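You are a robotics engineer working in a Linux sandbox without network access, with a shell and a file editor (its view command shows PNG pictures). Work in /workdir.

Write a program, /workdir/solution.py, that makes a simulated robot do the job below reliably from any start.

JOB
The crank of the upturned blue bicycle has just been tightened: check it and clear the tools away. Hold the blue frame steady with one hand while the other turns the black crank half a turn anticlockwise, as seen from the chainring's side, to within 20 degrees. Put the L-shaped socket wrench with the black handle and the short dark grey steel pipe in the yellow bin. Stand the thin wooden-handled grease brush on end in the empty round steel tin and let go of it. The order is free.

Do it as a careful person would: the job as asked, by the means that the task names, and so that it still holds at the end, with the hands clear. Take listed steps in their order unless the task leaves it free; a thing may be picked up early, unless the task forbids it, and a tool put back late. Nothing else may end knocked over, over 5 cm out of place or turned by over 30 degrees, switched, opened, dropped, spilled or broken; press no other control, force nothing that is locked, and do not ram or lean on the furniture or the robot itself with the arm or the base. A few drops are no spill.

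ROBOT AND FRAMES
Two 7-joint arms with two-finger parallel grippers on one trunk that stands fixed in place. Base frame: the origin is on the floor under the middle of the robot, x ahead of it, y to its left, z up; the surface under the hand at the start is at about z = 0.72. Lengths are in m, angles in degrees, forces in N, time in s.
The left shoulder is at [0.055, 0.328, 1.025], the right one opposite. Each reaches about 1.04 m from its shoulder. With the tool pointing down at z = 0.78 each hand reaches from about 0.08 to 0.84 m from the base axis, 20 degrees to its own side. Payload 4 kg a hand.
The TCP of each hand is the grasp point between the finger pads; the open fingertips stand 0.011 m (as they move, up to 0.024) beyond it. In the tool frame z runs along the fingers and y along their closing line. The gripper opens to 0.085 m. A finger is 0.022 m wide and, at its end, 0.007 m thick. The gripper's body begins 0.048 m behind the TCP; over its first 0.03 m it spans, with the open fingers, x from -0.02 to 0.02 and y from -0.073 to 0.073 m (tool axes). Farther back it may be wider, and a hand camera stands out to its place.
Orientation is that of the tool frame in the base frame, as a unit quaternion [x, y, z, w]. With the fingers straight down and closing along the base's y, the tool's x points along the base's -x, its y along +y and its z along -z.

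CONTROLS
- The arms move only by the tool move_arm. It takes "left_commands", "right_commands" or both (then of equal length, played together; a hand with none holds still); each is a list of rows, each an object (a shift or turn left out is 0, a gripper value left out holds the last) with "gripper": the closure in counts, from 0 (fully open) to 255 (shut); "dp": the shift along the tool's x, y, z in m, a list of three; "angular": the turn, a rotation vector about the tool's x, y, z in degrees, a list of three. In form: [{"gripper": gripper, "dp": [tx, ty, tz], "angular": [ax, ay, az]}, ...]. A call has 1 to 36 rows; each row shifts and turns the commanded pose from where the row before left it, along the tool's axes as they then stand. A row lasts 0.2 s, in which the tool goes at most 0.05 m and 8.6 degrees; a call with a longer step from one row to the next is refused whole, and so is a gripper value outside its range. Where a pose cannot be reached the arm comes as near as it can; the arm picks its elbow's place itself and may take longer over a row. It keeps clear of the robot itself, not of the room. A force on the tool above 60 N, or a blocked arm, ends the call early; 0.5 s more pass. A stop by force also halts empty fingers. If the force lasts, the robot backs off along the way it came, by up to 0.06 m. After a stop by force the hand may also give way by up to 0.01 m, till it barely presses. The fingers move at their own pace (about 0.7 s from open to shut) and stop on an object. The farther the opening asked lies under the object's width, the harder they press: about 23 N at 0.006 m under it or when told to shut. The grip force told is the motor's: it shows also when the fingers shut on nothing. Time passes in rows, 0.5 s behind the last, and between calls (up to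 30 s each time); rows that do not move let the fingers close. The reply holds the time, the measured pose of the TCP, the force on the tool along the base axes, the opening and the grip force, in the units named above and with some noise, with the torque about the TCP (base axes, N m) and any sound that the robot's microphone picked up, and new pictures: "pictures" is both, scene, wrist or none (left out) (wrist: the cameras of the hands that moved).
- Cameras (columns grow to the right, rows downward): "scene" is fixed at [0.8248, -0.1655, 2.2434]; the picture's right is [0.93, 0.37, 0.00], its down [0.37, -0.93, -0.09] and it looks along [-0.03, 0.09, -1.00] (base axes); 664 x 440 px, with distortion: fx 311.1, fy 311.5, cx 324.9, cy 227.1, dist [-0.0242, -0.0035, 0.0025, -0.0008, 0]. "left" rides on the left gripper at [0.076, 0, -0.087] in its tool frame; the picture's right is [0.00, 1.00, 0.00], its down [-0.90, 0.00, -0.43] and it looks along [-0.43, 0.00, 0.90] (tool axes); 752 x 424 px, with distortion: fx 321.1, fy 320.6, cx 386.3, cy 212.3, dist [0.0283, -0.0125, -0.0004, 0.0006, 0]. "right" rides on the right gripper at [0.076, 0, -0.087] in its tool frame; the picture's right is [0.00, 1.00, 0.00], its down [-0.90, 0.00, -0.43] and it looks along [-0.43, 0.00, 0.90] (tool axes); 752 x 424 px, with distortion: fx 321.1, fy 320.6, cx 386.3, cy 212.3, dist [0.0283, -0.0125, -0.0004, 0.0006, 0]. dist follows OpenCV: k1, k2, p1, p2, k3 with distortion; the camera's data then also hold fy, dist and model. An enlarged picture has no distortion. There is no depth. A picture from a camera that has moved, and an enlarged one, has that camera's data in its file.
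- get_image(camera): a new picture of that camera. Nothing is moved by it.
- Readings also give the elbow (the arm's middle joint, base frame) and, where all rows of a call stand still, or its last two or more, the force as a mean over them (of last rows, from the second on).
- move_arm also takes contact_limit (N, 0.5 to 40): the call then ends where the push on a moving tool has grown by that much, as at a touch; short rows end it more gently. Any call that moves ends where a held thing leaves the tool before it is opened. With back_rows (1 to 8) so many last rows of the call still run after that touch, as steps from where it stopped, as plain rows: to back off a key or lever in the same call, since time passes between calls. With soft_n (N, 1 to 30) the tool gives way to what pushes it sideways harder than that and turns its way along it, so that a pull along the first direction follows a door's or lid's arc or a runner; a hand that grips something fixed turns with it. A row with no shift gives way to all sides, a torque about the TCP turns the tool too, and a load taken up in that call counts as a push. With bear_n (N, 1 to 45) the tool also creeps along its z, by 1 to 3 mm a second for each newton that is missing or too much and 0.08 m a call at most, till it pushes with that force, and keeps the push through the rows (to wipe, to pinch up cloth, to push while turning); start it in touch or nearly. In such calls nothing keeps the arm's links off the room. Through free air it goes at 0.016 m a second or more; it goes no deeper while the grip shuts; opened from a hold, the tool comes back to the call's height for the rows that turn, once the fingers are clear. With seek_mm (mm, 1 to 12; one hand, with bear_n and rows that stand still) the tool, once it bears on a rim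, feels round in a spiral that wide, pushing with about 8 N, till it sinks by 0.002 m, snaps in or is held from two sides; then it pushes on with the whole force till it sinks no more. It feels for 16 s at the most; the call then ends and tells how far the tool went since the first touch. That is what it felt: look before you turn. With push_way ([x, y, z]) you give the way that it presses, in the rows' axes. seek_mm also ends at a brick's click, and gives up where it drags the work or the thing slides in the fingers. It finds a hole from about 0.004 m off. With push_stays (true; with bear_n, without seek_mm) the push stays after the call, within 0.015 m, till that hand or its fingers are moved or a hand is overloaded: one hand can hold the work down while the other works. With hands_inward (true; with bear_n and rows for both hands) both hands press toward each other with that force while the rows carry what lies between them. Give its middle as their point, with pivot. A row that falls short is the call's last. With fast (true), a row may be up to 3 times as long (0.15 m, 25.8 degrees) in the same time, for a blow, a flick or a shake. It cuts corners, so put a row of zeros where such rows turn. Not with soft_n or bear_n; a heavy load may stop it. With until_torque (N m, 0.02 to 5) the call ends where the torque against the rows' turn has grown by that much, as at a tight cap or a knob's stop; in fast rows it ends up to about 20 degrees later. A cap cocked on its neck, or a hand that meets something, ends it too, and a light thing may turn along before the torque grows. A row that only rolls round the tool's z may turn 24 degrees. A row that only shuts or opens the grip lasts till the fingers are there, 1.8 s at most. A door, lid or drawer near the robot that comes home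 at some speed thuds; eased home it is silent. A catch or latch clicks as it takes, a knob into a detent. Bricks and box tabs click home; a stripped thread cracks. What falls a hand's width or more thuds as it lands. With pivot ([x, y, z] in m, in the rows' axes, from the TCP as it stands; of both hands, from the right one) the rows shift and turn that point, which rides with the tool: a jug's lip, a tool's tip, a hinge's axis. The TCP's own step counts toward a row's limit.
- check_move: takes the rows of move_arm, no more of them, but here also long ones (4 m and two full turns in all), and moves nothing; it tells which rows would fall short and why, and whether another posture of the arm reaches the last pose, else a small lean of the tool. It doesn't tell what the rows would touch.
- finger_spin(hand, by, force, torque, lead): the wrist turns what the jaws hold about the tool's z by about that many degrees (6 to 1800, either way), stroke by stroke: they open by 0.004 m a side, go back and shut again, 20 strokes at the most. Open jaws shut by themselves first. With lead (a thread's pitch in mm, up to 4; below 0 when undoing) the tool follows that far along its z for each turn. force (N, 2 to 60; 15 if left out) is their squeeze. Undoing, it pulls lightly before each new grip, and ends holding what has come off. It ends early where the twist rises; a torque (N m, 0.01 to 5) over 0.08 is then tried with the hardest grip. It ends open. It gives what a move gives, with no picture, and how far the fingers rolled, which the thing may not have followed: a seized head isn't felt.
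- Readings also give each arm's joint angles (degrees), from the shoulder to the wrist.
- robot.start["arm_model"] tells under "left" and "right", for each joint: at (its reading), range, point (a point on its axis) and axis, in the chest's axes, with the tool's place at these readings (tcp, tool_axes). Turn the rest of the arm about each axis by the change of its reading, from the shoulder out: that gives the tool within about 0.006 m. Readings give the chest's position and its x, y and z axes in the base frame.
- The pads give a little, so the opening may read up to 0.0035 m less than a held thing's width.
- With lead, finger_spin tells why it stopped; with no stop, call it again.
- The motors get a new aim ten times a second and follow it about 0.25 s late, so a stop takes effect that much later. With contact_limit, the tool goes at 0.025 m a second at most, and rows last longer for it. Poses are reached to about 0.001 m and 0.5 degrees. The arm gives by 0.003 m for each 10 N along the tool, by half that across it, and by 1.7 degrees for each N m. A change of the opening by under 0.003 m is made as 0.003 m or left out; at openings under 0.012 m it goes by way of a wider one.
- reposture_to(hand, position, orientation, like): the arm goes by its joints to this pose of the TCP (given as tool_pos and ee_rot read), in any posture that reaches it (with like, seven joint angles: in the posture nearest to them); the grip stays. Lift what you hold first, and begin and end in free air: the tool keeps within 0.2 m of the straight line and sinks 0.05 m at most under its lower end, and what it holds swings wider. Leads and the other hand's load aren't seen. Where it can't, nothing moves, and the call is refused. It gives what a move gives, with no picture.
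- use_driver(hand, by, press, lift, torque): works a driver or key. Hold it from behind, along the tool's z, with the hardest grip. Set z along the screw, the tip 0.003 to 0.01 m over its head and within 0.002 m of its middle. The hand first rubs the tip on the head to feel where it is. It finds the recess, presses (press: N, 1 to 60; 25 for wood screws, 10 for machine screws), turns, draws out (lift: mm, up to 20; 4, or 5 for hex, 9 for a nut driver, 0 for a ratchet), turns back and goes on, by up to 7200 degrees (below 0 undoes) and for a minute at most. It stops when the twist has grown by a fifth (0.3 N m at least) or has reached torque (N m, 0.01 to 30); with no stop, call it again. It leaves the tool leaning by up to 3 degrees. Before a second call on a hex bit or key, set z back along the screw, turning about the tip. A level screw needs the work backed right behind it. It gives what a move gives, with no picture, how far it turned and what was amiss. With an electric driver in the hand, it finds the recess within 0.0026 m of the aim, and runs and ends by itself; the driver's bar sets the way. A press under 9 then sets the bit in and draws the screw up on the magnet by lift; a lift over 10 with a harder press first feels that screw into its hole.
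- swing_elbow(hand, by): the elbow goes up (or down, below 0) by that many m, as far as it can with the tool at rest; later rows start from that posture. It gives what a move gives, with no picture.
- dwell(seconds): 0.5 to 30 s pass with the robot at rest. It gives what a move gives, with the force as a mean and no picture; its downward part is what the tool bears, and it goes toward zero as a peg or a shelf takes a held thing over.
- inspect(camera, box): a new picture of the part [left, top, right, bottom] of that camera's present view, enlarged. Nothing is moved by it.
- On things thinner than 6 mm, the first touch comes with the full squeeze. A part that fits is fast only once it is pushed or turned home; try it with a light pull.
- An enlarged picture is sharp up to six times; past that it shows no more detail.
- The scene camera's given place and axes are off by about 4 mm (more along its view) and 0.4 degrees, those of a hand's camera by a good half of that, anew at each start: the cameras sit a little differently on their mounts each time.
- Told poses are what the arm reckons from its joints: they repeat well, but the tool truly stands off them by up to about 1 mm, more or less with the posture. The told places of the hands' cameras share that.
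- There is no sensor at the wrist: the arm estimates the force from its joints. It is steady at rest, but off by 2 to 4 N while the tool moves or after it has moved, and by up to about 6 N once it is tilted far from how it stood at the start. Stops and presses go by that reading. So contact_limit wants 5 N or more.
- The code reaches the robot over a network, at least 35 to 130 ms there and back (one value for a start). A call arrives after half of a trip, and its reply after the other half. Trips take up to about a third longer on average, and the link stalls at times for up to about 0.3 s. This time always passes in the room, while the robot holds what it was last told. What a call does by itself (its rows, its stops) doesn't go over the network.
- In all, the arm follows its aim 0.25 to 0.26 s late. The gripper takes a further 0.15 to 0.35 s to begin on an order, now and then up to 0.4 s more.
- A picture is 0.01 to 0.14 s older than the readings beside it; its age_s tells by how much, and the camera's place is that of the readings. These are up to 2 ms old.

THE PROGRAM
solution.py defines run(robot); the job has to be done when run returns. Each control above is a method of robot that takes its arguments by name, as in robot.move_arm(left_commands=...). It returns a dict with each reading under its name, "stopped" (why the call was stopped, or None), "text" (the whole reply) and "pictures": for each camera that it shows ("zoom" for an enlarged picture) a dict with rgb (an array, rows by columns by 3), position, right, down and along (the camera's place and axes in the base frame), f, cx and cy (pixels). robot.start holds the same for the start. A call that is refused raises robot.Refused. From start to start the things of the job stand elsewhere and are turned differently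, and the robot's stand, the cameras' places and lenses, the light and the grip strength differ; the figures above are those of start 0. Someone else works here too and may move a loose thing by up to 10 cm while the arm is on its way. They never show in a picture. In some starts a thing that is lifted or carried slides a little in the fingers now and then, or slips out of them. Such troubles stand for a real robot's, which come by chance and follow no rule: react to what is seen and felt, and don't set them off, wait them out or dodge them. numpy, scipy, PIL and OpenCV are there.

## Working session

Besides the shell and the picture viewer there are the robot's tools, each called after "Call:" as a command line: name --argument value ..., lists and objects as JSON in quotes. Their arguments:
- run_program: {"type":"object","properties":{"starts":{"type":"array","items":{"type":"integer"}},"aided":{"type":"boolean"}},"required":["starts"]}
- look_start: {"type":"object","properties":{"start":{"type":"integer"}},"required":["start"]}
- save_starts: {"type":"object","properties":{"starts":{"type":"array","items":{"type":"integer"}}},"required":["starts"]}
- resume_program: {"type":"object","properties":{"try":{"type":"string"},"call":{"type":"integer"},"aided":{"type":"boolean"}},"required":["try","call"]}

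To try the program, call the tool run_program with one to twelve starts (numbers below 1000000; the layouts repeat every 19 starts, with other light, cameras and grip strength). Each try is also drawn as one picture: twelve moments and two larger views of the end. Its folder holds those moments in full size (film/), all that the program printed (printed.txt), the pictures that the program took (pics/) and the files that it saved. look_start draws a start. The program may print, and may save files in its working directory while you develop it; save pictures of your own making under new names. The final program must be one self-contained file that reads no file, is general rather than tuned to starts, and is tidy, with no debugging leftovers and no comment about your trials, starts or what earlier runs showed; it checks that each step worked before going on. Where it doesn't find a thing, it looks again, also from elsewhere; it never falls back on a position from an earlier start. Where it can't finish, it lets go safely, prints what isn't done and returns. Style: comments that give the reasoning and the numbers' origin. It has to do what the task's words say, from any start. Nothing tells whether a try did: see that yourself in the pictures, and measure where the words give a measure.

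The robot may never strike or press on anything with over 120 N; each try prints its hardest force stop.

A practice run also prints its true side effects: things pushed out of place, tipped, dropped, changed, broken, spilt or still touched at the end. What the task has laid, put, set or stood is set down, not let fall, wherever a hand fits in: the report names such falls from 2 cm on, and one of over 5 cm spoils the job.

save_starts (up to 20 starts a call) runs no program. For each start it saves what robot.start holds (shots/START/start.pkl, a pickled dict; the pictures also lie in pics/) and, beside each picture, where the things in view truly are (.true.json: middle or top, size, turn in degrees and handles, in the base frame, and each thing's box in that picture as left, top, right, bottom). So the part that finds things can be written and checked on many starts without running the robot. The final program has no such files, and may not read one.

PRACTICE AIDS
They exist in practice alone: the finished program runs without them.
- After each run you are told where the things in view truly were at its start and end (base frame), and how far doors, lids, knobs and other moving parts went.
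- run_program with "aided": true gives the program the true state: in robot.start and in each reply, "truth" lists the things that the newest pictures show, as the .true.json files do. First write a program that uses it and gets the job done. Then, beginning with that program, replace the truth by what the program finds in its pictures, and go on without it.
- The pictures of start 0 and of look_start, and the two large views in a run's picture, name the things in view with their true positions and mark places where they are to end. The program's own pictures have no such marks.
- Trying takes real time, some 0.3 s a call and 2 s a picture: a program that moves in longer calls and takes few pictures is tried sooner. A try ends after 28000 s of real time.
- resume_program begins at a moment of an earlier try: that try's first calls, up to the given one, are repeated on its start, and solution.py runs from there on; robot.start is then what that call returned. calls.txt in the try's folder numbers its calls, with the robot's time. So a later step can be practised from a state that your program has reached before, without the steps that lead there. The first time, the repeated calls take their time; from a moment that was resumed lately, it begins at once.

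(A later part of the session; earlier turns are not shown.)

```bash
cd /workdir/dev && cat p3_eyes.py
```

```text
# ---------------------------------------------------------------- seeing
# Everything is found in one way: a sketch of the thing is laid into the picture, and shifted
# until its lines lie on the picture's edges. Edges outlast sun, shade and colour casts.

def spot(point, axis=Z, side=0.0, front=0.0):
    """A point of a sketch. It stands off a bar's axis by side across the line of sight and by
    front along it, which gives the outline of a round bar from wherever it is seen."""
    return [*point, *axis, side, front]


def line(points, side=0.0):
    """Probes for an edge along these points: pairs of spots that show its direction."""
    axes = unit(np.gradient(np.array(points, float), axis=0))
    return [(spot(p, axis, side), spot(p + 0.001 * axis, axis, side)) for p, axis in zip(points, axes)]


def along(a, b, spacing=0.008):
    """Points on the way from a to b that keep off its ends."""
    count = max(2, round(np.linalg.norm(np.subtract(b, a)) / spacing))
    return np.linspace(a, b, 2 * count + 1)[1::2]


def circle(centre, radius, upright=False, count=36):
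    """Points round a circle in the x-y plane or, if upright, in the x-z plane."""
    angles = np.linspace(0, 2 * np.pi, count, endpoint=False)[:, None]
    return centre + radius * (np.cos(angles) * X + np.sin(angles) * (Z if upright else Y))


def radial(centre, first, second, upright=False, count=24):
    """Probes that compare two circles about one centre."""
    circles = [circle(centre, radius, upright, count) for radius in (first, second)]
    return [(spot(a), spot(b)) for a, b in zip(*circles)]


def sides(a, b, radius, spacing=0.008):
    """Probes for the two long edges of a round bar."""
    return line(along(a, b, spacing), radius) + line(along(a, b, spacing), -radius)


def end(a, b, radius):
    """Probes for the edge across the end b of a bar."""
    axis = unit(np.subtract(b, a))
    return [[spot(b, axis, radius * np.sin(angle), radius * np.cos(angle))
             for angle in (first, first + 0.05)] for first in np.linspace(-0.7, 0.7, 5)]


def beyond(a, b, radius):
    """Probes for sides that go on past the end b: a sign of something longer than the bar."""
    axis = unit(np.subtract(b, a))
    return sides(b + 0.008 * axis, b + 0.032 * axis, radius)


def across(a, b, first, second, spacing=0.016):
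    """Probes that compare two places to either side of a bar's axis, all along it."""
    axis = unit(np.subtract(b, a))
    return [(spot(p, axis, way * first), spot(p, axis, way * second))
            for p in along(a, b, spacing) for way in (1, -1)]


def flanks(a, b, radius):
    """Probes that compare a bar with what lies to its left and right."""
    return across(a, b, radius / 2, radius + 0.004)


# What a probe asks for, as weights on the maps that features() makes: an edge, yellow, or that its
# first spot be darker, warmer, yellower, greener or bluer than its second. A step in the logarithm of the
# colours by one over the weight counts as plain to see.
EDGE, YELLOW = np.eye(6)[[0, 2]]
DARKER, WARMER, YELLOWER, GREENER, BLUER = (np.array((0, 0, 0, *weights)) for weights in (
    (0, -5, 0), (7, 0, -7), (0, 12, -12), (-14, 14, 0), (-3, -3, 6)))
GRAIN = 0.014           # the floor's own speckle makes edges up to about this strong
UNSEEN = 0.3            # what a hidden probe counts for: about as much as a look-alike gets


class Sketch:
    """How a thing looks: parts of (weight, kind, probes), in the thing's own frame. A part with
    a negative weight is something that must not be there."""

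    def __init__(self, *parts):
        self.probes = np.array([probe for _, _, probes in parts for probe in probes])
        self.kinds = np.array([kind for _, kind, probes in parts for _ in probes])
        self.weights = np.array([weight / len(probes) for weight, _, probes in parts for _ in probes])
        self.weights /= self.weights[self.weights > 0].sum()
        self.part = np.array([k for k, (_, _, probes) in enumerate(parts) for _ in probes])  # DEV

    def spots(self, poses, eye):
        """Where the probes' spots are, for a batch of poses seen from eye."""
        flat = self.probes.reshape(-1, 8)
        points, axes = placed(poses, flat[:, :3]), flat[:, 3:6] @ poses[:, :3, :3].transpose(0, 2, 1)
        side = unit(np.cross(axes, points - eye))
        # Of the two halves of a bar's end, the one that sticks out farther makes the outline.
        front = np.cross(axes, side) * np.sign(((points - eye) * axes).sum(-1, keepdims=True))
        return points + flat[:, 6:7] * side + flat[:, 7:] * front


def features(rgb):
    """Six maps of a picture: two for edges, one for yellow, and the logarithm of each colour.

    An edge is kept as a vector of twice its angle, so that it does not matter which side is the
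    brighter. Its length is near 1 on any sharp edge, and small on speckle and on soft shading.
    """
    log = np.log(cv2.GaussianBlur(rgb.astype(np.float32), (0, 0), 0.8) + 25)
    gx, gy = (cv2.Sobel(log, -1, *order, scale=1 / 8) for order in ((1, 0), (0, 1)))
    slope = np.sqrt((gx * gx + gy * gy).mean(-1)) + 1e-6
    crest = np.maximum(slope - 0.8 * cv2.GaussianBlur(slope, (0, 0), 2.5), 0)
    scale = crest / np.hypot(cv2.dilate(crest, np.ones((3, 3), np.uint8)), GRAIN) / slope ** 2
    # Green over blue: about 0.1 on concrete, 0.25 on wood, and 0.4 or more on the yellow bin.
    yellow = np.clip((log[..., 1] - log[..., 2] - 0.22) / 0.15, -1, 1)
    return np.dstack([(gy * gy - gx * gx).mean(-1) * scale, -2 * (gx * gy).mean(-1) * scale, yellow, log])


class View:
    """One picture, with the place that it was taken from."""

    def __init__(self, picture, offset=np.zeros(3)):
        self.picture = picture
        self.eye = picture["position"] + offset
        self.axes = np.column_stack([picture[axis] for axis in ("right", "down", "along")])
        self.free = np.ones(picture["rgb"].shape[:2], np.float32)
        self.free[[0, 1, -2, -1]] = self.free[:, [0, 1, -2, -1]] = 0
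        self.maps = {0: features(picture["rgb"])}

    def project(self, points):
        """The pixels of points in the base frame; what is not before the lens goes far outside."""
        camera = self.picture
        x, y, z = np.moveaxis((points - self.eye) @ self.axes, -1, 0)
        ahead = z > 0.5 * np.hypot(x, y)
        x, y = np.where(ahead, x, 0) / z, np.where(ahead, y, 0) / z
        k1, k2, p1, p2, k3 = camera.get("dist", np.zeros(5))
        r2 = x * x + y * y
        gain = 1 + r2 * (k1 + r2 * (k2 + r2 * k3))
        u = camera["cx"] + camera["f"] * (x * gain + 2 * p1 * x * y + p2 * (r2 + 2 * x * x))
        v = camera["cy"] + camera.get("fy", camera["f"]) * (y * gain + 2 * p2 * x * y + p1 * (r2 + 2 * y * y))
        return np.stack([np.where(ahead, u, -1000), v], -1).astype(np.float32)

    def cover(self, points):
        """Leave out the part of the picture that a convex body with these corners hides."""
        pixels = self.project(np.array(points))
        hull = cv2.convexHull(pixels[pixels[:, 0] > -1000].round().astype(np.int32))
        cv2.fillConvexPoly(self.free, hull, 0)

    def cover_hand(self, hand, opening):
        """Each finger is a pad with a knuckle behind it, and links that spread from there."""
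        half, tip = opening / 2, fingertip(opening)
        for way in (1, -1):
            pad = itertools.product((-0.013, 0.013), (half - 0.002, half + 0.016), (tip + 0.002, -0.045))
            links = [*itertools.product((-0.015, 0.018), (half - 0.002, half + 0.04), (tip - 0.038,)),
                     *itertools.product((-0.015, 0.018), (0.009, 0.075), (-0.07,))]
            for corners in (pad, links):
                self.cover(placed(hand, np.array(list(corners)) * (1, way, 1)))

    def cover_tool(self, tool, pose):
        for a, b, radius in tool.bars:
            box = (radius + 0.002) * np.array(list(itertools.product((-0.9, 0.9), repeat=3)))
            self.cover(placed(pose, np.vstack([a + box, b + box])))

    def read(self, image, points):
        return cv2.remap(image, self.project(points), None, cv2.INTER_LINEAR)

    def match(self, sketch, poses, reach=0.0):
        """For each pose: how well the sketch fits (1 at best), and the share of it that is in view.
        With a reach (m), edges that far off count too."""
        spots = sketch.spots(poses, self.eye)
        pixels = self.project(spots)
        spread = reach * self.picture["f"] / np.linalg.norm(poses[0, :3, 3] - self.eye)
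        blur = 2 ** round(np.log2(spread / 2)) if spread > 1.5 else 0
        if blur not in self.maps:
            self.maps[blur] = cv2.GaussianBlur(self.maps[0], (0, 0), blur)
            self.maps[blur][..., :2] *= np.hypot(1, blur / 1.5)     # blur thins an edge by that much
        values = cv2.remap(self.maps[blur], pixels, None, cv2.INTER_LINEAR)
        free = cv2.remap(self.free, pixels, None, cv2.INTER_LINEAR)
        first, second, seen = values[:, ::2], values[:, 1::2], free[:, ::2] * free[:, 1::2]
        dx, dy = np.moveaxis(pixels[:, 1::2] - pixels[:, ::2], -1, 0)
        edge = (first[..., 0] * (dx * dx - dy * dy) + first[..., 1] * 2 * dx * dy) / (dx * dx + dy * dy + 1e-9)
        marks = (sketch.kinds[:, 0] * edge + sketch.kinds[:, 2] * first[..., 2]
                 + np.tanh(((first - second)[..., 3:] * sketch.kinds[:, 3:]).sum(-1)))
        marks = np.where(sketch.weights > 0, marks, np.maximum(marks, 0))
        self.marks = marks; self.seen = seen  # DEV
        weights = np.abs(sketch.weights)
        return (marks * seen) @ sketch.weights, seen @ weights / weights.sum()

    def from_above(self, image, xs, ys, height):
        """An image in the picture's pixels as a map of the level plane at this height, and where
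        that map is good: in view, and seen at no more than 55 degrees from overhead."""
        points = np.stack([*np.meshgrid(xs, ys), np.full((len(ys), len(xs)), height)], -1)
        steep = unit(self.eye - points)[..., 2] > np.cos(np.radians(55))
        return self.read(image, points), steep & (self.read(self.free, points) > 0.99)


def merits(views, sketch, poses, reach=0.0):
    """For each pose: how well the sketch fits the views as a whole, and the share that is in view."""
    batches = np.array_split(np.asarray(poses), 1 + len(poses) // 1000)     # to spare memory
    scores, shares = np.mean([np.hstack([view.match(sketch, batch, reach) for batch in batches])
                              for view in views], axis=0)
    return scores + UNSEEN * (1 - shares), shares


def likeliest(views, sketch, poses, reach, count):
    return np.asarray(poses)[np.argsort(-merits(views, sketch, poses, reach)[0])[:count]]


def fit(views, sketch, poses, steps, halvings=5):
    """Shift and turn each of the poses, in its own frame and by ever smaller steps (x, y, z, and
    degrees about them), to where the sketch fits the views best. The worse half drops out after
    each round. Returns the best pose, its merit, and the share of the sketch that is in view."""
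    poses = np.array(poses)
    begun = poses[:, :3, 3]
    ways = np.array(list(itertools.product(*[(0, -step, step) if step else (0,) for step in steps])))
    for level in range(halvings):
        moves = np.tile(np.eye(4), (len(ways), 1, 1))
        moves[:, :3, 3] = ways[:, :3] / 2 ** level
        moves[:, :3, :3] = Rotation.from_rotvec(ways[:, 3:] / 2 ** level, degrees=True).as_matrix()
        reach = max(steps[:3]) / 2 ** level if level < halvings - 1 else 0
        for _ in range(6):
            trials = poses[:, None] @ moves
            worth, shares = np.reshape(merits(views, sketch, trials.reshape(-1, 4, 4), reach),
                                       (2, len(poses), -1))
            # A shift has to be worth something, so that a pose stays as it is in any direction
            # that the picture says nothing about.
            moved = np.linalg.norm(trials[..., :3, 3] - begun[:, None], axis=-1) / max(steps[:3])
            index = np.arange(len(poses)), (worth - 0.01 * moved).argmax(1)
            poses = trials[index]
            if not index[1].any():
                break
        order = np.argsort(-worth[index])[:max(len(poses) // 2, 3)]
        poses, begun, worth, shares = (a[order] for a in (poses, begun, worth[index], shares[index]))
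    return poses[0], worth[0], shares[0]


def in_view(merit, share):
    """How well the part of a sketch that is in view fits."""
    return (merit - UNSEEN * (1 - share)) / max(share, 0.01)


# ---------------------------------------------------------------- what lies on the floor

def sketch_wrench():
    (butt, neck, radius), (_, _, thin), _, shank, socket = WRENCH.bars
    handle, shaft = (neck, butt, radius), (neck, (0.066, 0, 0), thin)
    return Sketch((2.5, EDGE, sides(*handle)), (1.5, EDGE, sides(*shaft)),
                  (1.5, EDGE, sides(*shank)), (1, EDGE, sides(*socket)),
                  (0.6, EDGE, end(*handle)), (0.4, EDGE, end(*socket)),
                  (1.5, DARKER / 2, flanks(*handle) + flanks(*shaft)),
                  (-1, EDGE, beyond(*handle)), (-1, EDGE, sides(*shaft[:2], radius)),
                  (-2, YELLOW, across(neck, butt, 0.003, 0)))


def sketch_pipe():
    (a, b, radius), = PIPE.bars
    # Unlike its shadow it is greenish, and darker at its sides than along its middle.
    return Sketch((4, EDGE, sides(a, b, radius)), (2, EDGE, end(a, b, radius) + end(b, a, radius)),
                  (1, DARKER, across(a, b, radius - 0.002, radius + 0.002)),
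                  (1, DARKER, across(a, b, radius - 0.002, 0.002)), (2, GREENER, flanks(a, b, radius)),
                  (-2, EDGE, beyond(a, b, radius) + beyond(b, a, radius)))


def sketch_brush():
    (butt, neck, radius), ferrule, bristles = BRUSH.bars
    handle = neck, butt, radius
    # The bare metal of the ferrule, between wood and reddish bristles, tells which end is which.
    band = [(spot(x * X), spot(0.046 * X)) for x in (0.022, 0.07)]
    return Sketch((3, EDGE, sides(*handle)), (1.5, EDGE, sides(*ferrule) + sides(*bristles)),
                  (1, EDGE, end(*handle) + end(*bristles)), (0.7, WARMER, flanks(*handle)),
                  (1.5, YELLOWER, flanks(*handle)), (2, WARMER, band), (-1.5, EDGE, beyond(*handle) + beyond(*bristles)),
                  (-3, YELLOW, across(ferrule[0], bristles[1], 0.004, 0)))


def sketch_bin():
    def outline(x, y, z, corners):
        corners = np.multiply(corners, (x, y, z))
        return [probe for a, b in zip(corners, corners[1:]) for probe in line(along(a, b, 0.015))]

    rim, front = [(1, 1, 1), (-1, 1, 1), (-1, -1, 1), (1, -1, 1)], [(1, -1, 1), (1, 1, 1)]
    x, y = np.subtract(BIN_HALF, 0.002)
    # The side walls stand out beyond the low lip, which tells the front from the back.
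    tips = [probe for side in (0.0715, -0.0715)
            for probe in line(along((0.09, side, BIN_TOP), (x, side, BIN_TOP)))]
    return Sketch((4, EDGE, outline(x, y, BIN_TOP, rim)), (1, EDGE, outline(x, y, BIN_LIP, front)),
                  (1.5, EDGE, outline(0.111, 0.069, BIN_FLOOR, rim + rim[:1])),
                  (1.5, YELLOW, outline(0.108, 0.065, BIN_TOP - 0.005, rim)), (1, YELLOW, tips))


def sketch_tin():
    # Rim and floor together tell it from lids and rings. A jar's lid of the same width has an
    # orange wall, too; the tin's is plain steel.
    return Sketch((3, EDGE, line(circle(TIN_TOP * Z, TIN_RADIUS - 0.001))),
                  (2, EDGE, line(circle(TIN_FLOOR * Z, TIN_RADIUS - 0.0015))),
                  (-2, YELLOW, radial(TIN_TOP * Z, TIN_RADIUS - 0.003, TIN_RADIUS)))


# For each thing: its sketch, and the merit that sets it apart from its look-alikes.
LOOKS = {WRENCH: (sketch_wrench(), 0.46), PIPE: (sketch_pipe(), 0.48), BRUSH: (sketch_brush(), 0.53),
         BIN: (sketch_bin(), 0.47), TIN: (sketch_tin(), 0.36)}
SURE = 0.06             # a thing that fits this much better than that needs no second look


def guesses(view, sketch, resting, level, yaws):
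    """Poses worth a closer look, for a thing that has the pose resting at the base's origin. The
    edges of its sketch that lie level high in its frame are slid over a map of that plane."""
    cell, half = 0.0025, 60
    xs, ys = np.arange(0.15, 1.05, cell), np.arange(-0.85, 0.85, cell)
    rgb, good = view.from_above(view.picture["rgb"], xs, ys, resting[2, 3] + level)
    if not good.any():
        return []
    left, top, width, height = cv2.boundingRect(good.astype(np.uint8))
    part = np.s_[top:top + height, left:left + width]
    maps = cv2.GaussianBlur(features(rgb[part])[..., :3] * good[part][..., None], (0, 0), 1.0)
    maps = cv2.copyMakeBorder(maps, half, half, half, half, cv2.BORDER_CONSTANT)
    used = (np.abs(sketch.probes[:, 0, 2] - level) < 0.01) & sketch.kinds[:, :3].any(1)
    edge, _, yellow = sketch.kinds[used, :3].T
    poses = []
    for yaw in yaws:
        turned = turn(Z, yaw) @ resting
        spots = sketch.spots(turned[None], 100 * Z)[0].reshape(-1, 2, 3)[used]
        dx, dy = unit(spots[:, 1, :2] - spots[:, 0, :2]).T
        wanted = np.column_stack([edge * (dx * dx - dy * dy), edge * 2 * dx * dy, yellow])
        score = np.zeros((height, width), np.float32)
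        for (u, v), weights in zip((spots[:, 0, :2] / cell).round().astype(int) + half,
                                   wanted * sketch.weights[used, None]):
            score += cv2.transform(maps[v:v + height, u:u + width], weights[None])
        peaks = np.flatnonzero((score == cv2.dilate(score, np.ones((7, 7), np.uint8))) & (score > 0))
        poses += [shift(xs[left + k % width], ys[top + k // width]) @ turned
                  for k in peaks[np.argsort(-score.flat[peaks])[:40]]]
    return poses


def find(thing, view, near=None):
    """The best pose for a thing on the floor, and by how much it fits better than a look-alike
    would. Near a pose where it is expected, it may be largely hidden and needs less proof."""
    sketch, needed = LOOKS[thing]
    steps = np.array((0.004, 0.004, 0, 0, 0, 0 if thing == TIN else 3))
    resting = shift(z=FLOOR + (thing.radius if isinstance(thing, Tool) else 0))
    level, turns = {BIN: (BIN_TOP, 360), TIN: (TIN_TOP, 1), PIPE: (0, 180)}.get(thing, (0, 360))
    poses = [pose for side_up in ((0, 180) if thing is WRENCH else (0,))
             for pose in guesses(view, sketch, resting @ turn(X, side_up), level, range(0, turns, 5))]
    starts = []
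    if poses:
        best, _, _ = fit([view], sketch, likeliest([view], sketch, poses, 0.004, 24), steps)
        starts.append((best, 0.85, 0))
    if near is not None:
        lying = shift(*near[:2, 3]) @ turn(Z, heading(near)) @ resting
        starts.append((lying @ turn(X, 180 if near[2, 2] < 0 else 0), 0.2, SURE))
    found = [(None, -1)]
    for start, least_share, credit in starts:
        # From all round it, because the shadow beside a thing makes a second, poorer fit.
        around = [start @ shift(y=aside) @ turn(Z, turns_by * steps[5])
                  for aside in (0, -0.006, 0.006) for turns_by in (0, -1.3, 1.3)]
        pose, merit, share = fit([view], sketch, around, steps / 2, 4)
        find.dbg.append((pose, merit, share))  # DEV
        if share > least_share:
            found.append((pose, in_view(merit, share) + credit - needed))
    print('  find', thing, *['| %s %d %.2f %.2f' % (p[:2, 3].round(4).tolist(), round(heading(p)), in_view(m, s), s) for p, m, s in find.dbg[-len(starts):]])  # DEV
    return max(found, key=lambda entry: entry[1])
find.dbg = []  # DEV


def find_standing(views, tin):
    """The pose of the brush where it stands in the tin, or None. Only its handle shows. It takes
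    views from two sides, since in one alone anything that lies behind the tin can stand in for it."""
    butt, _, radius = BRUSH.bars[0]
    handle = (0, 0, 0), butt, radius
    sketch = Sketch((3, EDGE, sides(*handle)), (0.7, EDGE, end(*handle)),
                    (1, WARMER, flanks(*handle)), (1, YELLOWER, flanks(*handle)))
    room, length = TIN_RADIUS - radius, BRUSH.bars[-1][1][0]
    feet = [foot for off, count in ((0, 1), (room / 2, 6), (room, 12))
            for foot in circle(TIN_FLOOR * Z, off, count=count)]
    poses = [tin @ aimed(foot, rim - foot, Y) @ turn(Y, 90) @ shift(-length)
             for foot in feet for rim in circle(TIN_TOP * Z, room, count=48)]
    pose, _, _ = fit(views, sketch, likeliest(views, sketch, poses, 0.006, 12), (0, 0.003, 0.003, 0, 2, 2), 4)
    find_standing.dbg = pose, [merits([view], sketch, [pose])[0][0] for view in views]  # DEV
    return pose if all(merits([view], sketch, [pose])[0][0] > 0.48 for view in views) else None


def sketch_held(tool):
    """What shows how far a held tool has slid: the edges that run across it."""
    a, b, radius = tool.bars[0]
    if tool is PIPE:
        return Sketch((2, EDGE, end(a, b, radius) + end(b, a, radius)),
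                      (-1, EDGE, beyond(a, b, radius) + beyond(b, a, radius)))
    if tool is WRENCH:
        # The black handle and head stand out to both sides of the thin shaft.
        shoulders = [(spot((x + 0.0025 * way, y, 0)), spot((x - 0.0025 * way, y, 0)))
                     for x, way in ((0.0165, -1), (0.0665, 1), (0.0875, -1)) for y in (-0.008, 0.008)]
        return Sketch((2, DARKER / 2, shoulders), (1, EDGE, sides(*tool.bars[3], 0.004)))
    # The ferrule's two borders, on its upper face.
    borders = [probe for x in (0.033, 0.0545)
               for probe in line(along((x, -0.005, 0.005), (x, 0.005, 0.005), 0.002))]
    band = [(spot((x, 0, 0.005)), spot((inner, 0, 0.005))) for x, inner in ((0.028, 0.038), (0.06, 0.05))]
    return Sketch((2, EDGE, borders), (1, EDGE, end(b, a, radius)), (2, WARMER, band))


def find_hold(tool, view, hand, hold):
    """How a tool lies in the fingers. The pads leave it free to slide along itself only."""
    slides = np.arange(-0.05, 0.051, 0.001)
    holds = np.array([hold @ shift(slide) for slide in slides])
    worth, shares = merits([view], sketch_held(tool), hand @ holds, 0.002)
    # A change has to show clearly in the picture to be believed.
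    best = (worth - np.minimum(20 * np.abs(slides), 0.08)).argmax()
    print('  hold', tool, slides[best].round(3), worth[best].round(2), worth[50].round(2))  # DEV
    return holds[best] if in_view(worth[best], shares[best]) > 0.45 else hold


class FloorMap:
    """How crowded the floor is before the robot, by the edges in the latest picture of each spot."""

    CELL = 0.005
    XS, YS = np.arange(0.2, 0.8, CELL), np.arange(-0.4, 0.4, CELL)

    def __init__(self):
        self.edges = np.ones((len(self.YS), len(self.XS)), np.float32)      # unseen counts as full

    def add(self, view):
        strength = cv2.blur(np.linalg.norm(view.maps[0][..., :2], axis=-1), (15, 15))
        edges, good = view.from_above(strength, self.XS, self.YS, FLOOR)
        self.edges[good] = edges[good]

    def crowding(self, points):
        """For each row of points, the most edges within 0.03 m of any of them (0 to 1)."""
        cells = ((points[..., :2] - (self.XS[0], self.YS[0])) / self.CELL).astype(np.float32)
        nearby = cv2.dilate(self.edges, np.ones((13, 13), np.uint8))
        return cv2.remap(nearby, cells, None, cv2.INTER_NEAREST, borderValue=1).max(1)


# ---------------------------------------------------------------- the bicycle

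def sketch_frame():
    """The blue tubes, the black chainring and the bright bolt in its middle."""
    ring, bolt = -RING_OUT * Y, -0.078 * Y
    return Sketch((4, EDGE, [probe for tube in BLUE_TUBES for probe in sides(*tube, 0.02)]),
                  (3, BLUER, [probe for a, b, radius in BLUE_TUBES
                              for probe in across(a, b, 0, radius + 0.015, 0.04)]),
                  (3, EDGE, line(circle(ring, RING_RADIUS, True))),
                  (1.5, DARKER, radial(ring, RING_RADIUS - 0.008, RING_RADIUS + 0.008, True)),
                  (1, EDGE, line(circle(bolt, 0.0075, True, 12))),
                  (0.5, DARKER / 3, radial(bolt, 0.011, 0.003, True, 8)))


def sketch_crank():
    """The crank pointing along x: its arm, the pedal's eye, and the chainring's five bright bolts."""
    arm = (0.03, -CRANK_OUT, 0), (CRANK_LENGTH - 0.015, -CRANK_OUT, 0), 0.0105
    eye = np.array([CRANK_LENGTH, -0.0815, 0])
    bolts = placed(turn(Y, -20), circle(-0.055 * Y, 0.072, True, 5))
    return Sketch((3, EDGE, sides(*arm)), (1.5, EDGE, line(circle(eye, 0.0155, True, 16))),
                  (2, DARKER / 2, across((RING_RADIUS, -CRANK_OUT, 0), arm[1], 0.007, 0.016)),
                  (1.5, DARKER / 2, [probe for bolt in bolts for probe in radial(bolt, 0.006, 0, True, 4)]))


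def find_frame(views):
    """The bicycle's pose, anywhere within reach ahead with the chainring toward the robot, or None."""
    sketch = sketch_frame()
    places = np.array([shift(x, y, FLOOR + SPINDLE_HEIGHT) for x in np.arange(0.7, 1.25, 0.03)
                       for y in np.arange(-0.36, 0.4, 0.03)])
    poses = np.vstack([places @ turn(Z, yaw) for yaw in range(-126, -50, 6)])
    pose, merit, share = fit(views, sketch, likeliest(views, sketch, poses, 0.02, 16),
                             (0.012, 0.012, 0, 0, 0, 2))
    return pose if share > 0.6 and in_view(merit, share) > 0.4 else None


def find_crank(views, bike):
    """From close by: the bicycle's exact pose and the crank's angle, or None."""
    bike, merit, share = fit(views, sketch_frame(), [bike], (0.004, 0.004, 0.004, 0, 0, 1), 4)
    angles = np.arange(0, 360, 0.5)
    worth, shares = merits(views, sketch_crank(), [bike @ turn(Y, -angle) for angle in angles])
    best = worth.argmax()
    find_crank.dbg = worth[best], worth[np.abs(wrapped(angles - angles[best])) > 10].max()  # DEV
    if in_view(merit, share) > 0.4 and in_view(worth[best], shares[best]) > 0.35:
        return bike, angles[best]
    return None


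# ---------------------------------------------------------------- the hands' own cameras

def camera_offset(picture, hand):
    """A hand's camera sits some 3 mm off its told place. The open fingertips in its picture
    show by how much, in the tool's axes."""
    # The grey plate on the camera's side of each fingertip, and the far edge of its pad.
    corners = [(0.011, y, z) for y, z in ((0.044, -0.0264), (0.044, 0.008), (0.0493, 0.008), (0.0493, -0.0264))]
    edges = [*zip(corners, corners[1:] + corners[:1]), ((-0.0105, 0.0427, -0.022), (-0.0105, 0.0427, 0.004))]
    sketch = Sketch(*[(1, EDGE, line(along(a, b, 0.003) * (1, way, 1))) for a, b in edges for way in (1, -1)])
    near = [hand @ shift(*corner) for corner in itertools.product((-0.003, 0.003), repeat=3)]
    pose, merit, share = fit([View(picture)], sketch, near, (0.002, 0.002, 0.002, 0, 0, 0))
    return -(inverse(hand) @ pose)[:3, 3] if in_view(merit, share) > 0.45 else np.zeros(3)
```

```bash
cd /workdir/dev && cat p2_arm.py shim.py
```

```text
# ---------------------------------------------------------------- arms

class Chain:
    """The kinematics of one arm, for whole batches of postures (joint angles in radians)."""

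    # First guesses: elbow up or swung to either side, wrist bent either way, hand at three rolls.
    SEEDS = np.radians([(15 + swing, 35, swing, 85, 0, bend, roll) for swing in (0, -55, 55)
                        for bend in (55, -45) for roll in (0, -110, 110)])

    def __init__(self, start, side):
        model = start["arm_model"][side]
        chest = shift(*start["chest position"])
        chest[:3, :3] = np.transpose(start["chest axes"])
        self.zero = np.radians(model["at"])
        self.low, self.high = np.radians(model["range"]).T
        self.points = placed(chest, model["point"])
        self.axes = unit(np.array(model["axis"]) @ chest[:3, :3].T)
        self.tool = chest @ aimed(model["tcp"], model["tool_axes"][2], model["tool_axes"][1])
        self.skew = np.array([np.cross(np.eye(3), axis) for axis in self.axes])

    def forward(self, q):
        """The tool's poses, and a point on each joint's axis with that axis."""
        rot, offset = np.tile(np.eye(3), (len(q), 1, 1)), np.zeros((len(q), 3))
        points, axes = np.empty((2, len(q), 7, 3))
        for j, skew in enumerate(self.skew):
            points[:, j], axes[:, j] = rot @ self.points[j] + offset, rot @ self.axes[j]
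            angle = (q[:, j] - self.zero[j])[:, None, None]
            rot = rot @ (np.eye(3) + np.sin(angle) * skew + (1 - np.cos(angle)) * (skew @ skew))
            offset = points[:, j] - rot @ self.points[j]
        motion = np.tile(np.eye(4), (len(q), 1, 1))
        motion[:, :3, :3], motion[:, :3, 3] = rot, offset
        return motion @ self.tool, points, axes

    def solve(self, goals, q, rounds=20):
        """Damped least squares from q to the goals: the postures, and which of them got there."""
        lever = 0.3                     # m for each radian: about the hand's length
        for _ in range(rounds):
            tool, points, axes = self.forward(q)
            swing = Rotation.from_matrix(goals[..., :3, :3] @ tool[:, :3, :3].transpose(0, 2, 1))
            error = np.hstack([goals[..., :3, 3] - tool[:, :3, 3], lever * swing.as_rotvec()])
            rates = np.concatenate([np.cross(axes, tool[:, None, :3, 3] - points), lever * axes], 2)
            normal = rates.transpose(0, 2, 1) @ rates + 1e-4 * np.eye(6)
            step = (rates @ np.linalg.solve(normal, error[..., None]))[..., 0]
            step *= 0.5 / np.maximum(np.abs(step).max(1, keepdims=True), 0.5)
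            q = np.clip(q + step, self.low + 0.15, self.high - 0.15)    # 9 degrees of reserve
        return q, np.linalg.norm(error, axis=1) < 1e-3

    def strain(self, q):
        """How awkward postures are: 0 is easy; about 1 is a joint at its limit or a straight wrist,
        which cannot turn every way. An elbow that sinks toward the floor's things is ruled out."""
        room = np.degrees(np.minimum(q - self.low, self.high - q))
        elbow = self.forward(q)[1][:, 3, 2]
        straight_wrist = np.clip(1 - np.degrees(np.abs(q[:, 5])) / 30, 0, 1)
        return (1.5 * (np.clip(1 - room / 45, 0, 1) ** 2).sum(1) + 1.5 * straight_wrist ** 2
                + 0.1 * (q[:, [2, 4]] ** 2).sum(1) + np.where(elbow < FLOOR + 0.28, np.inf, 0))

    def postures(self, paths, now=None):
        """For paths of equally many poses, each pose near the one before it: the posture to begin
        each path with, and the worst strain along it (infinite if it is out of reach). Given the
        posture that the arm has now, those near it are preferred."""
        paths = np.asarray(paths)
        seeds = self.SEEDS if now is None else np.vstack([self.SEEDS, now])
        goals = np.repeat(paths, len(seeds), axis=0)
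        first, reached = self.solve(goals[:, 0], np.tile(seeds, (len(paths), 1)))
        q, worst = first, self.strain(first)
        for k in range(1, paths.shape[1]):
            before = q
            q, there = self.solve(goals[:, k], q, 7)
            reached &= there & (np.abs(q - before).max(1) < 1.0)    # no flip of the wrist
            worst = np.maximum(worst, self.strain(q))
        if now is not None:
            worst += 0.15 * np.abs(first - now).sum(1)
        worst = np.where(reached, worst, np.inf).reshape(len(paths), -1)
        best = worst.argmin(1)
        return first.reshape(len(paths), -1, 7)[np.arange(len(paths)), best], worst.min(1)


class Lost(Trouble):
    """What the hand held has left its fingers."""

    def __init__(self, tool, place):
        super().__init__(f"the {tool} left the fingers")
        self.tool, self.place = tool, place


class Arm:
    """One arm with its gripper, moved by poses in the base frame."""

    OPEN = 0.085

    def __init__(self, robot, side):
        self.robot, self.side = robot, side
        self.outward = 1 if side == "left" else -1
        self.chain = Chain(robot.start, side)
        self.held = self.hold = None    # the tool in the fingers, and its pose in the hand
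        self.reading = robot.start
        self.aim = self.pose            # rows count from the pose last commanded
        self.tallest = BIN_TOP          # the highest thing on the floor that it has to cross
        self.offset = camera_offset(robot.start["pictures"][side], self.pose)

    @property
    def pose(self):
        pose = shift(*self.reading[self.side + "_tool_pos"])
        pose[:3, :3] = Rotation.from_quat(self.reading[self.side + "_ee_rot"]).as_matrix()
        return pose

    @property
    def joints(self):
        return np.radians(self.reading[self.side + "_joint angles"])

    @property
    def opening(self):
        return self.reading[self.side + "_opening"]

    def at(self, pose, distance=0.004, angle=2.0):
        off, turned = apart(self.pose, pose)
        return off < distance and turned < angle

    def _feel_load(self):
        """Fingers that have lost their load shut on nothing."""
        if self.held and self.opening < self.held.radius:
            tool, self.held = self.held, None
            raise Lost(tool, self.pose @ self.hold)

    def _send(self, rows, aim, **options):
        """Play rows that end at aim. After a stop the robot goes on from where the hand stands."""
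        try:
            self.reading = self.robot.move_arm(**{self.side + "_commands": rows}, **options)
        except self.robot.Refused as refusal:
            raise Trouble(f"a move was refused ({refusal})") from refusal
        self.aim = self.pose if self.reading["stopped"] else aim
        self._feel_load()
        return self.reading["stopped"]

    def move(self, way, step=0.04, angle=7.5, **options):
        """Go in straight lines through the poses of way. Returns why it stopped early, or None."""
        poses = [self.aim]
        for goal in way:
            poses += between(poses[-1], goal, step, angle)
        for first in range(0, len(poses) - 1, 36):                  # 36 rows to a call
            part = poses[first:first + 37]
            rows = [{"dp": (inverse(a) @ b)[:3, 3].tolist(), "angular": twist(a, b).tolist()}
                    for a, b in zip(part, part[1:])]
            if stopped := self._send(rows, part[-1], **options):
                return stopped
        if not self.at(self.aim, 0.002, 1.0):                       # an outstretched arm lags
            if stopped := self._send([{}, {}], self.aim):
                return stopped
        if not self.at(self.aim, 0.003, 1.5):                       # it fell short, or gave way
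            self.aim = self.pose
        return None

    def go(self, way, **options):
        """Move where nothing should be met, and make sure of arriving."""
        stopped = self.move(way, **options)
        if not stopped and not self.at(way[-1], 0.003, 1.5):
            stopped = self.move(way[-1:], **options)
        if stopped or not self.at(way[-1]):
            raise Trouble(f"the {self.side} hand did not get to its place ({stopped or 'out of reach'})")

    def grip(self, opening):
        """Set the opening (0.335 mm to a count); 0 presses with the whole force."""
        if opening and abs(opening - self.opening) < 0.002:
            return
        before = self.pose
        self._send([{"gripper": int(np.clip(round(255 - opening / 0.000335), 0, 255))}], self.aim)
        if not self.at(before, 0.0015):     # closing fingers draw the hand onto a fixed thing
            self.aim = self.pose

    def look(self):
        """A new picture from this hand's camera. It also shows how the load lies in the fingers."""
        picture = self.robot.get_image(camera=self.side)["pictures"][self.side]
        view = View(picture, self.pose[:3, :3] @ self.offset)
        view.cover_hand(self.pose, self.opening)
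        if self.held:
            self.hold = find_hold(self.held, view, self.pose, self.hold)
            view.cover_tool(self.held, self.pose @ self.hold)
        return view

    def reposture(self, pose, q):
        """Go to pose by the joints, into posture q. Returns whether the robot found a way."""
        try:
            self.reading = self.robot.reposture_to(
                hand=self.side, position=pose[:3, 3].tolist(), like=np.degrees(q).tolist(),
                orientation=Rotation.from_matrix(pose[:3, :3]).as_quat().tolist())
        except self.robot.Refused:
            return False
        arrived = not self.reading["stopped"] and self.at(pose, 0.01, 4)
        self.aim = pose if arrived else self.pose
        self._feel_load()
        return arrived

    def raised(self, pose, q, level):
        """The pose lifted to level, and drawn in as far as an outstretched arm needs for that."""
        rise = max(level - pose[2, 3], 0)
        inward = unit((self.chain.points[1] - pose[:3, 3]) * (1, 1, 0))
        poses = np.array([shift(*rise * (Z + share * inward)) @ pose for share in (0, 0.25, 0.5, 0.8)])
        postures, reached = self.chain.solve(poses, np.tile(q, (len(poses), 1)))
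        easy = reached & (postures[:, 3] > min(q[3], np.radians(25)) - 0.02)    # elbow still bent
        return poses[easy.argmax()]

    def travel(self, goal, q=None):
        """Cross over everything on the floor to goal, and arrive in the posture q.

        The TCP goes straight, but the hand turns as it would if all joints ran evenly to q: that
        picks the way round that keeps the last joint off its limit.
        """
        if q is None:
            (q,), (strain,) = self.chain.postures([[goal]], self.joints)
            if np.isinf(strain):
                raise Trouble(f"a place is out of the {self.side} arm's reach")
        # A move by the joints may sag by 0.05 m; a load may tip a little further than it was seen.
        level, step = FLOOR + self.tallest + 0.1, 0.04
        if self.held:
            load = placed(np.array([self.aim, goal]) @ self.hold, self.held.balls[:, :3])
            hanging = ([[self.aim[2, 3]], [goal[2, 3]]] - load[..., 2]).max()
            level, step = FLOOR + self.tallest + 0.05 + max(hanging, 0.035), 0.03
        start, end = self.raised(self.aim, self.joints, level), self.raised(goal, q, level)
        if start[2, 3] > self.aim[2, 3] + 0.002:
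            self.go([start], step=step)
        change = np.degrees(np.abs(q - self.joints).max())
        count = 1 + int(change / (25 if self.held else 60))
        postures = np.linspace(self.joints, q, count + 1)[1:]
        way = self.chain.forward(postures)[0]
        way[:, :3, 3] = np.linspace(start[:3, 3], end[:3, 3], count + 1)[1:]
        way[-1] = end
        postures = self.chain.solve(way, postures)[0]
        if self.held or change < 45:
            # Rows are smooth, but the robot places the elbow itself; where that has strayed far
            # from the plan, it is put right at the end.
            stopped = self.move(way, step)
            if stopped:
                raise Trouble(f"the {self.side} hand was stopped on its way ({stopped})")
            if not self.at(end, 0.02, 5) or np.degrees(np.abs(self.joints - postures[-1]).max()) > 50:
                self.reposture(end, postures[-1])
        else:
            # Hops by the joints, short enough to stay near the straight line.
            for pose, posture in zip(way, postures):
                self.reposture(pose, posture)
        if not np.allclose(self.aim, goal, atol=1e-4):
            self.go([goal], step=step)

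import builtins as _b, pickle as _p, sys as _s, time as _t
_log=open('log.txt','w',buffering=1)
def print(*a):
    _b.print(*a,file=_log)
    if not str(a[0]).startswith(' '): _b.print(*a)
class Wrap:
    def __init__(s,r): s.r=r; s.start=r.start; s.Refused=r.Refused; s.n=0; s.v=0; s.last=r.start
    def __getattr__(s,name):
        def f(**kw):
            try: L=getattr(s.r,name)(**kw)
            except s.r.Refused as e:
                print('   #refused',name,e); raise
            s.n+=1
            if name=='get_image':
                s.v+=1; fr=_s._getframe(1); arm=fr.f_locals['self']; fr=fr.f_back; tag=fr.f_code.co_name+'<'+fr.f_back.f_code.co_name
                _p.dump(dict(pic=L['pictures'][arm.side],truth={t['name']:t for t in L.get('truth',[])},hand=arm.pose,opening=arm.opening,side=arm.side,tag=tag,held=str(arm.held) if arm.held else None,hold=arm.hold,offset=arm.offset),open('v%03d.pkl'%s.v,'wb'))
                print('  view',s.v,tag,'cpu %.0f'%_t.process_time())
            if 'time_s' in L and 'left_tool_pos' in L:
                s.last=L
                h=kw.get('hand') or ('left' if 'left_commands' in kw else 'right')
                rows=kw.get(h+'_commands',[])
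                print('   #%d t=%.0f %s %s n=%d%s'%(s.n,L['time_s'],name[:4],h[0],len(rows),' cl' if 'contact_limit' in kw else ''),L[h+'_tool_pos'],'q',' '.join('%d'%round(a) for a in L[h+'_joint angles']),'F',L[h+'_force'],'o',L[h+'_opening'],L[h+'_grip_force'],L['stopped'] or '',*[(k,L[k]) for k in L if 'sound' in k or 'short' in k or 'hear' in k])
            return L
        return f
def wrap(r): return Wrap(r)
```

```bash
cd /workdir/dev && sed -n 1,300p p4_job.py
```

```text
# ---------------------------------------------------------------- the job

CRUISE = FLOOR + 0.185      # a TCP this high keeps fingers and load 0.03 m over the bin's rim
DOWN = turn(X, 180)         # fingers down, with the hand's camera on the +x side
PLAY = 0.012                # how much wider than a tool the fingers open round it
TOUCH = 6.0                 # N: the lightest contact that stands out of the force reading's drift
ROUNDS = 10                 # a tool may be moved, slip, or need passing across, and more than once
# From a camera that looks along -z to its hand. What lies on that line shows in the middle of the
# part of the picture that the fingers leave free: 15 degrees off the tool's z axis.
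GAZE = turn(Y, 15) @ shift(*-CAMERA)

# Spots on the floor to look at, with the distance to look from. The first four show all that the
# hands reach; the others show it from elsewhere, for what was hidden or in glare.
LOOKOUTS = [(0.42, 0.22, 0.55), (0.42, -0.2, 0.55), (0.78, -0.16, 0.42), (0.72, 0.16, 0.42),
            (0.36, 0.0, 0.4), (0.58, -0.05, 0.4), (0.58, -0.4, 0.4), (0.34, -0.42, 0.4),
            (0.34, 0.4, 0.45), (0.56, 0.34, 0.45), (0.84, -0.36, 0.36), (0.86, -0.06, 0.34)]


def lifted(pose, height):
    """Pose, raised to a TCP height."""
    return shift(z=height - pose[2, 3]) @ pose


def levelled(pose):
    """The pose with the same origin and compass direction whose z axis points up."""
    return shift(*pose[:3, 3]) @ turn(Z, heading(pose))


def gazing(camera, target):
    """The hand's pose that has its camera at this place, upright and aimed at the target."""
    way = np.subtract(target, camera)
    return aimed(camera, way, np.cross(way, Z)) @ GAZE


class Job:
    def __init__(self, robot):
        self.left, self.right = self.arms = Arm(robot, "left"), Arm(robot, "right")
        self.where = {}             # the pose at which each thing has been seen
        self.presumed = {}          # where to look first for a thing that was let go, or has strayed
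        self.floor = FloorMap()
        self.crank_goal = None      # the angle half a turn on from the first one seen
        self.last_grasp = None

    # ------------------------------------------------------------ common

    @property
    def holder(self):
        return next((arm for arm in self.arms if arm.held), None)

    def solids(self, *but):
        """Everything known to be in the way, except the things named."""
        shapes = {BIKE: bike_solids, BIN: bin_solids, TIN: tin_solids,
                  WRENCH: WRENCH.solids, PIPE: PIPE.solids, BRUSH: BRUSH.solids}
        return ROBOT_STAND + [solid for thing, pose in self.where.items() if thing not in but
                              for solid in shapes[thing](pose)]

    @staticmethod
    def easiest(arm, paths, costs, batch=24):
        """The path with the least cost and strain together, as (path, first posture, that sum),
        or None. Paths are tried cheapest first, until no further one can win."""
        order = [k for k in np.argsort(costs) if np.isfinite(costs[k])]
        best, now = None, arm.joints if arm.held else None
        for first in range(0, len(order), batch):
            part = order[first:first + batch]
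            if best and costs[part[0]] >= best[2]:
                break
            postures, strains = arm.chain.postures([paths[k] for k in part], now)
            sums = strains + [costs[k] for k in part]
            k = sums.argmin()
            if sums[k] < (best[2] if best else np.inf):
                best = paths[part[k]], postures[k], sums[k]
        return best

    @staticmethod
    def rest(arm):
        """Go out to the arm's own side, where it is in the way of nothing."""
        aside = shift(0.33, 0.55 * arm.outward, FLOOR + 0.42) @ DOWN
        if not arm.at(aside, 0.02, 10):
            arm.travel(aside)

    def make_room(self, arm):
        self.rest(self.left if arm is self.right else self.right)

    def unfold(self):
        """Turn each hand's camera outward, which brings all joints near the middle of their range."""
        for arm in self.arms:
            goal = shift(*arm.pose[:3, 3]) @ DOWN
            if not arm.reposture(goal, arm.chain.postures([[goal]])[0][0]):
                arm.travel(goal)
        return True

    # ------------------------------------------------------------ looking

    def look_down(self, x, y, distance):
        """A view of a spot on the floor, from as nearly overhead as the arm and the bicycle allow,
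        or None. A hand with a load does the looking itself."""
        arm = self.holder or (self.left if y > 0 else self.right)
        bearing = np.degrees(np.arctan2(y - 0.33 * arm.outward, x))
        slants = np.array([-20, -9, 0, 10, 20, 30, 40])
        poses = np.array([shift(x, y, FLOOR) @ turn(Z, bearing / 2) @ turn(Y, -slant)
                          @ shift(z=distance) @ DOWN @ GAZE for slant in slants])
        free = clearance(poses, hand_balls(arm.OPEN), self.solids()) > 0.06
        choice = self.easiest(arm, poses[:, None], np.where(free, np.abs(slants) / 40, np.inf))
        if not choice:
            return None
        self.make_room(arm)
        if not arm.held and arm.opening < 0.08:
            arm.grip(arm.OPEN)
        arm.travel(choice[0][0], choice[1])
        view = arm.look()
        self.floor.add(view)
        return view

    def search(self, *things):
        """Look until the place of each of these things is known: first where it is presumed, then
        all over the floor. A doubtful find is taken only if no lookout shows a better one."""
        spots = [(pose[0, 3], pose[1, 3] + aside, 0.5) for aside in (0, 0.12, -0.12)
                 for thing, pose in self.presumed.items() if thing in things]
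        doubtful = {}
        for lookout in spots + LOOKOUTS:
            missing = [thing for thing in things if thing not in self.where]
            if not missing:
                break
            view = self.look_down(*lookout)
            for thing in missing if view else ():
                pose, margin = find(thing, view, self.presumed.get(thing))
                if margin > SURE:
                    self.where[thing] = pose
                elif margin > doubtful.get(thing, (None, 0))[1]:
                    doubtful[thing] = pose, margin
        for thing in things:
            self.presumed.pop(thing, None)
            if thing in doubtful:
                self.where.setdefault(thing, doubtful[thing][0])

    def survey(self):
        """Find everything before anything is moved, so that each is known as an obstacle, too."""
        self.search(BIN, TIN, WRENCH, PIPE, BRUSH)
        return True

    def locate(self, thing):
        self.search(thing)
        if thing not in self.where:
            raise Trouble(f"the {thing} is nowhere to be seen")

    def doubt(self, thing):
        self.presumed[thing] = self.where.pop(thing)

    def confirm(self, thing, view):
        """Take a thing's place anew from this view. Returns whether it shows the thing."""
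        pose, margin = find(thing, view, self.where[thing])
        if margin > SURE:
            self.where[thing] = pose
        return margin > SURE

    def watch(self, tool, arm):
        """Look at a tool from where the hand is, until two pictures agree. Returns its pose."""
        for _ in range(5):
            before = self.where[tool]
            if not self.confirm(tool, arm.look()):
                self.doubt(tool)
                raise Trouble(f"the {tool} is no longer where it was")
            off, turned = apart(before, self.where[tool])
            if off < 0.004 and turned < 3:
                return self.where[tool]
        raise Trouble(f"the {tool} does not come to rest")

    # ------------------------------------------------------------ crank

    def find_bike(self):
        """Both hands look ahead; the two pictures together give the frame's place."""
        for x, y, z in ((0.5, 0.25, 1.42), (0.56, 0.2, 1.3)):
            views = []
            for arm in self.arms:
                arm.travel(gazing((x, y * arm.outward, z), (1.0, 0.1 * arm.outward, 1.18)))
                views.append(arm.look())
            if (pose := find_frame(views)) is not None:
                self.where[BIKE] = pose
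                return
        raise Trouble("the blue frame is nowhere to be seen")

    def read_crank(self):
        """Look at the chainring from two places; this also sets the frame's place exactly.
        Returns the crank's angle, anticlockwise from the rear."""
        for places in (((0.17, -0.31, 0.03), (0.0, -0.33, 0.04)),
                       ((0.12, -0.3, -0.08), (0.02, -0.3, 0.12))):
            views = []
            for place in places:
                camera, spindle = placed(self.where[BIKE], [place, (0, -CRANK_OUT, 0)])
                self.right.travel(gazing(camera, spindle))
                views.append(self.right.look())
            if seen := find_crank(views, self.where[BIKE]):
                self.where[BIKE], angle = seen
                return angle
        del self.where[BIKE]
        raise Trouble("the crank cannot be made out")

    @contextlib.contextmanager
    def frame_held(self):
        """The left hand grips the down tube, far enough from the spindle to leave the other hand
        its circle. Whatever happens, it lets go and withdraws at the end."""
        arm, (a, b, radius) = self.left, DOWN_TUBE
        tube = unit(np.subtract(b, a))
        grips = [self.where[BIKE] @ aimed(a + 0.2 * tube + 0.005 * Y, Y, way * np.cross(tube, Y))
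                 for way in (1, -1)]
        choice = self.easiest(arm, [[grip @ shift(z=-back) for back in (0.22, 0.15, 0.07, 0.0)]
                                    for grip in grips], [0, 0])
        if not choice:
            raise Trouble("the frame is out of reach")
        path, posture, _ = choice
        arm.travel(path[0], posture)
        try:
            arm.go(path[1:3])
            arm.go(path[3:], contact_limit=10)
            arm.grip(0)
            if abs(arm.opening - 2 * radius) > 0.012:
                raise Trouble(f"the fingers met {arm.opening:.3f} m, which is not the down tube")
            yield
        finally:
            arm.grip(arm.OPEN)
            arm.move(path[:1])

    def swing_crank(self, begin, end):
        """Take the crank arm with the right hand and carry it from one angle to another."""
        arm, bike = self.right, self.where[BIKE]

        def away(pose):
            """Back along the fingers, then straight out from the bicycle's side."""
            return [pose @ shift(z=-0.05), *[shift(*-out * bike[:3, 1]) @ pose for out in (0.1, 0.16)]]

        # The fingers go just outside the chainring. Leaning outward by 18 degrees, the hand has
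        # its wrist on the spindle's axis, so the arm stays nearly still while the hand rolls.
        lean = np.radians(18)
        grips = [aimed((RING_RADIUS + 0.027, -CRANK_OUT, 0), np.cos(lean) * Y + np.sin(lean) * X, way * Z)
                 for way in (1, -1)]
        angles = np.linspace(begin, end, 2 + int(abs(end - begin) / 12))
        arcs = [[bike @ turn(Y, -angle) @ grip for angle in angles] for grip in grips]
        choice = self.easiest(arm, [away(arc[0])[::-1] + arc + away(arc[-1]) for arc in arcs], [0, 0])
        if not choice:
            raise Trouble("the crank's circle is out of reach")
        path, posture, _ = choice
        arm.grip(0.05)
        arm.travel(path[0], posture)
        try:
            arm.go(path[1:3])
            arm.go(path[3:4], contact_limit=10)
            arm.grip(0)
            if not 0.012 < arm.opening < 0.028:
                raise Trouble(f"the fingers met {arm.opening:.3f} m, which is not the crank arm")
            if stopped := arm.move(path[4:-3], angle=4.1):          # 20 degrees a second
                raise Trouble(f"the crank did not turn freely ({stopped})")
        finally:
            arm.grip(0.05)
            arm.move(away(arm.aim))
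            arm.grip(arm.OPEN)

    def turn_crank(self):
        """Look at the crank and turn it by what is missing. Returns whether nothing was missing."""
        if BIKE not in self.where:
            self.find_bike()
        angle = self.read_crank()
        if self.crank_goal is None:
            self.crank_goal = angle + 180
        missing = (self.crank_goal - angle + 90) % 360 - 90
        print('  crank', angle, missing, self.where[BIKE][:3, 3].round(3), round(heading(self.where[BIKE]), 1))  # DEV
        if abs(missing) < 10:               # half of the 20 degrees allowed
            return True
        with self.frame_held():
            self.swing_crank(angle, angle + missing)
        return False

    # ------------------------------------------------------------ taking a tool

    def grasps(self, tool):
        """The ways to take a lying tool, as (tool poses, their costs)."""
        lying = self.where[tool]
        opening = 2 * tool.radius + PLAY
        tips = [(x, y * (opening / 2 + 0.0075), fingertip(opening - PLAY / 2))
                for x in (-0.011, 0.011) for y in (-1, 1)]
        if tool is BRUSH:
            # Leaning toward the handle's end, the hand still points well down once the brush
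            # is upright.
            leans = [(0, 30, 0.0), (0, 22, 0.2), (0, 12, 0.5), (0, 0, 0.8), (0, -15, 1.2),
                     (180, -22, 0.6), (180, -10, 0.8), (180, 5, 1.0), (180, 18, 1.2), (180, 30, 1.3)]
        else:
            # Leaning away from its camera, the hand is narrow enough for the bin either way round.
            # But the more it leans, the less of the pads bears on the tool.
            leans = [(flip, pitch, cost) for flip in (0, 180)
                     for pitch, cost in ((0, 0.2), (10, 0.0), (18, 0.3), (26, 0.8), (34, 1.5))]
        # The wrench goes in with the hand leaning over its socket, so it is taken that way.
        rolls = (-4 * np.sign(lying[2, 2]), 0) if tool is WRENCH else (0,)
        poses, costs = [], []
        for hold, roll, (flip, pitch, cost), aside in itertools.product(
                tool.holds, rolls, leans, (0, -0.003, 0.003)):
            pose = (levelled(lying) @ shift(hold, aside) @ turn(X, roll) @ turn(Z, flip)
                    @ turn(Y, -pitch) @ DOWN)
            # As deep as can be: the lowest corner of a fingertip ends 1.5 mm over the floor.
            sink = (placed(pose, tips)[:, 2].min() - FLOOR - 0.0015) / -pose[2, 2]
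            poses.append(pose @ shift(z=sink))
```

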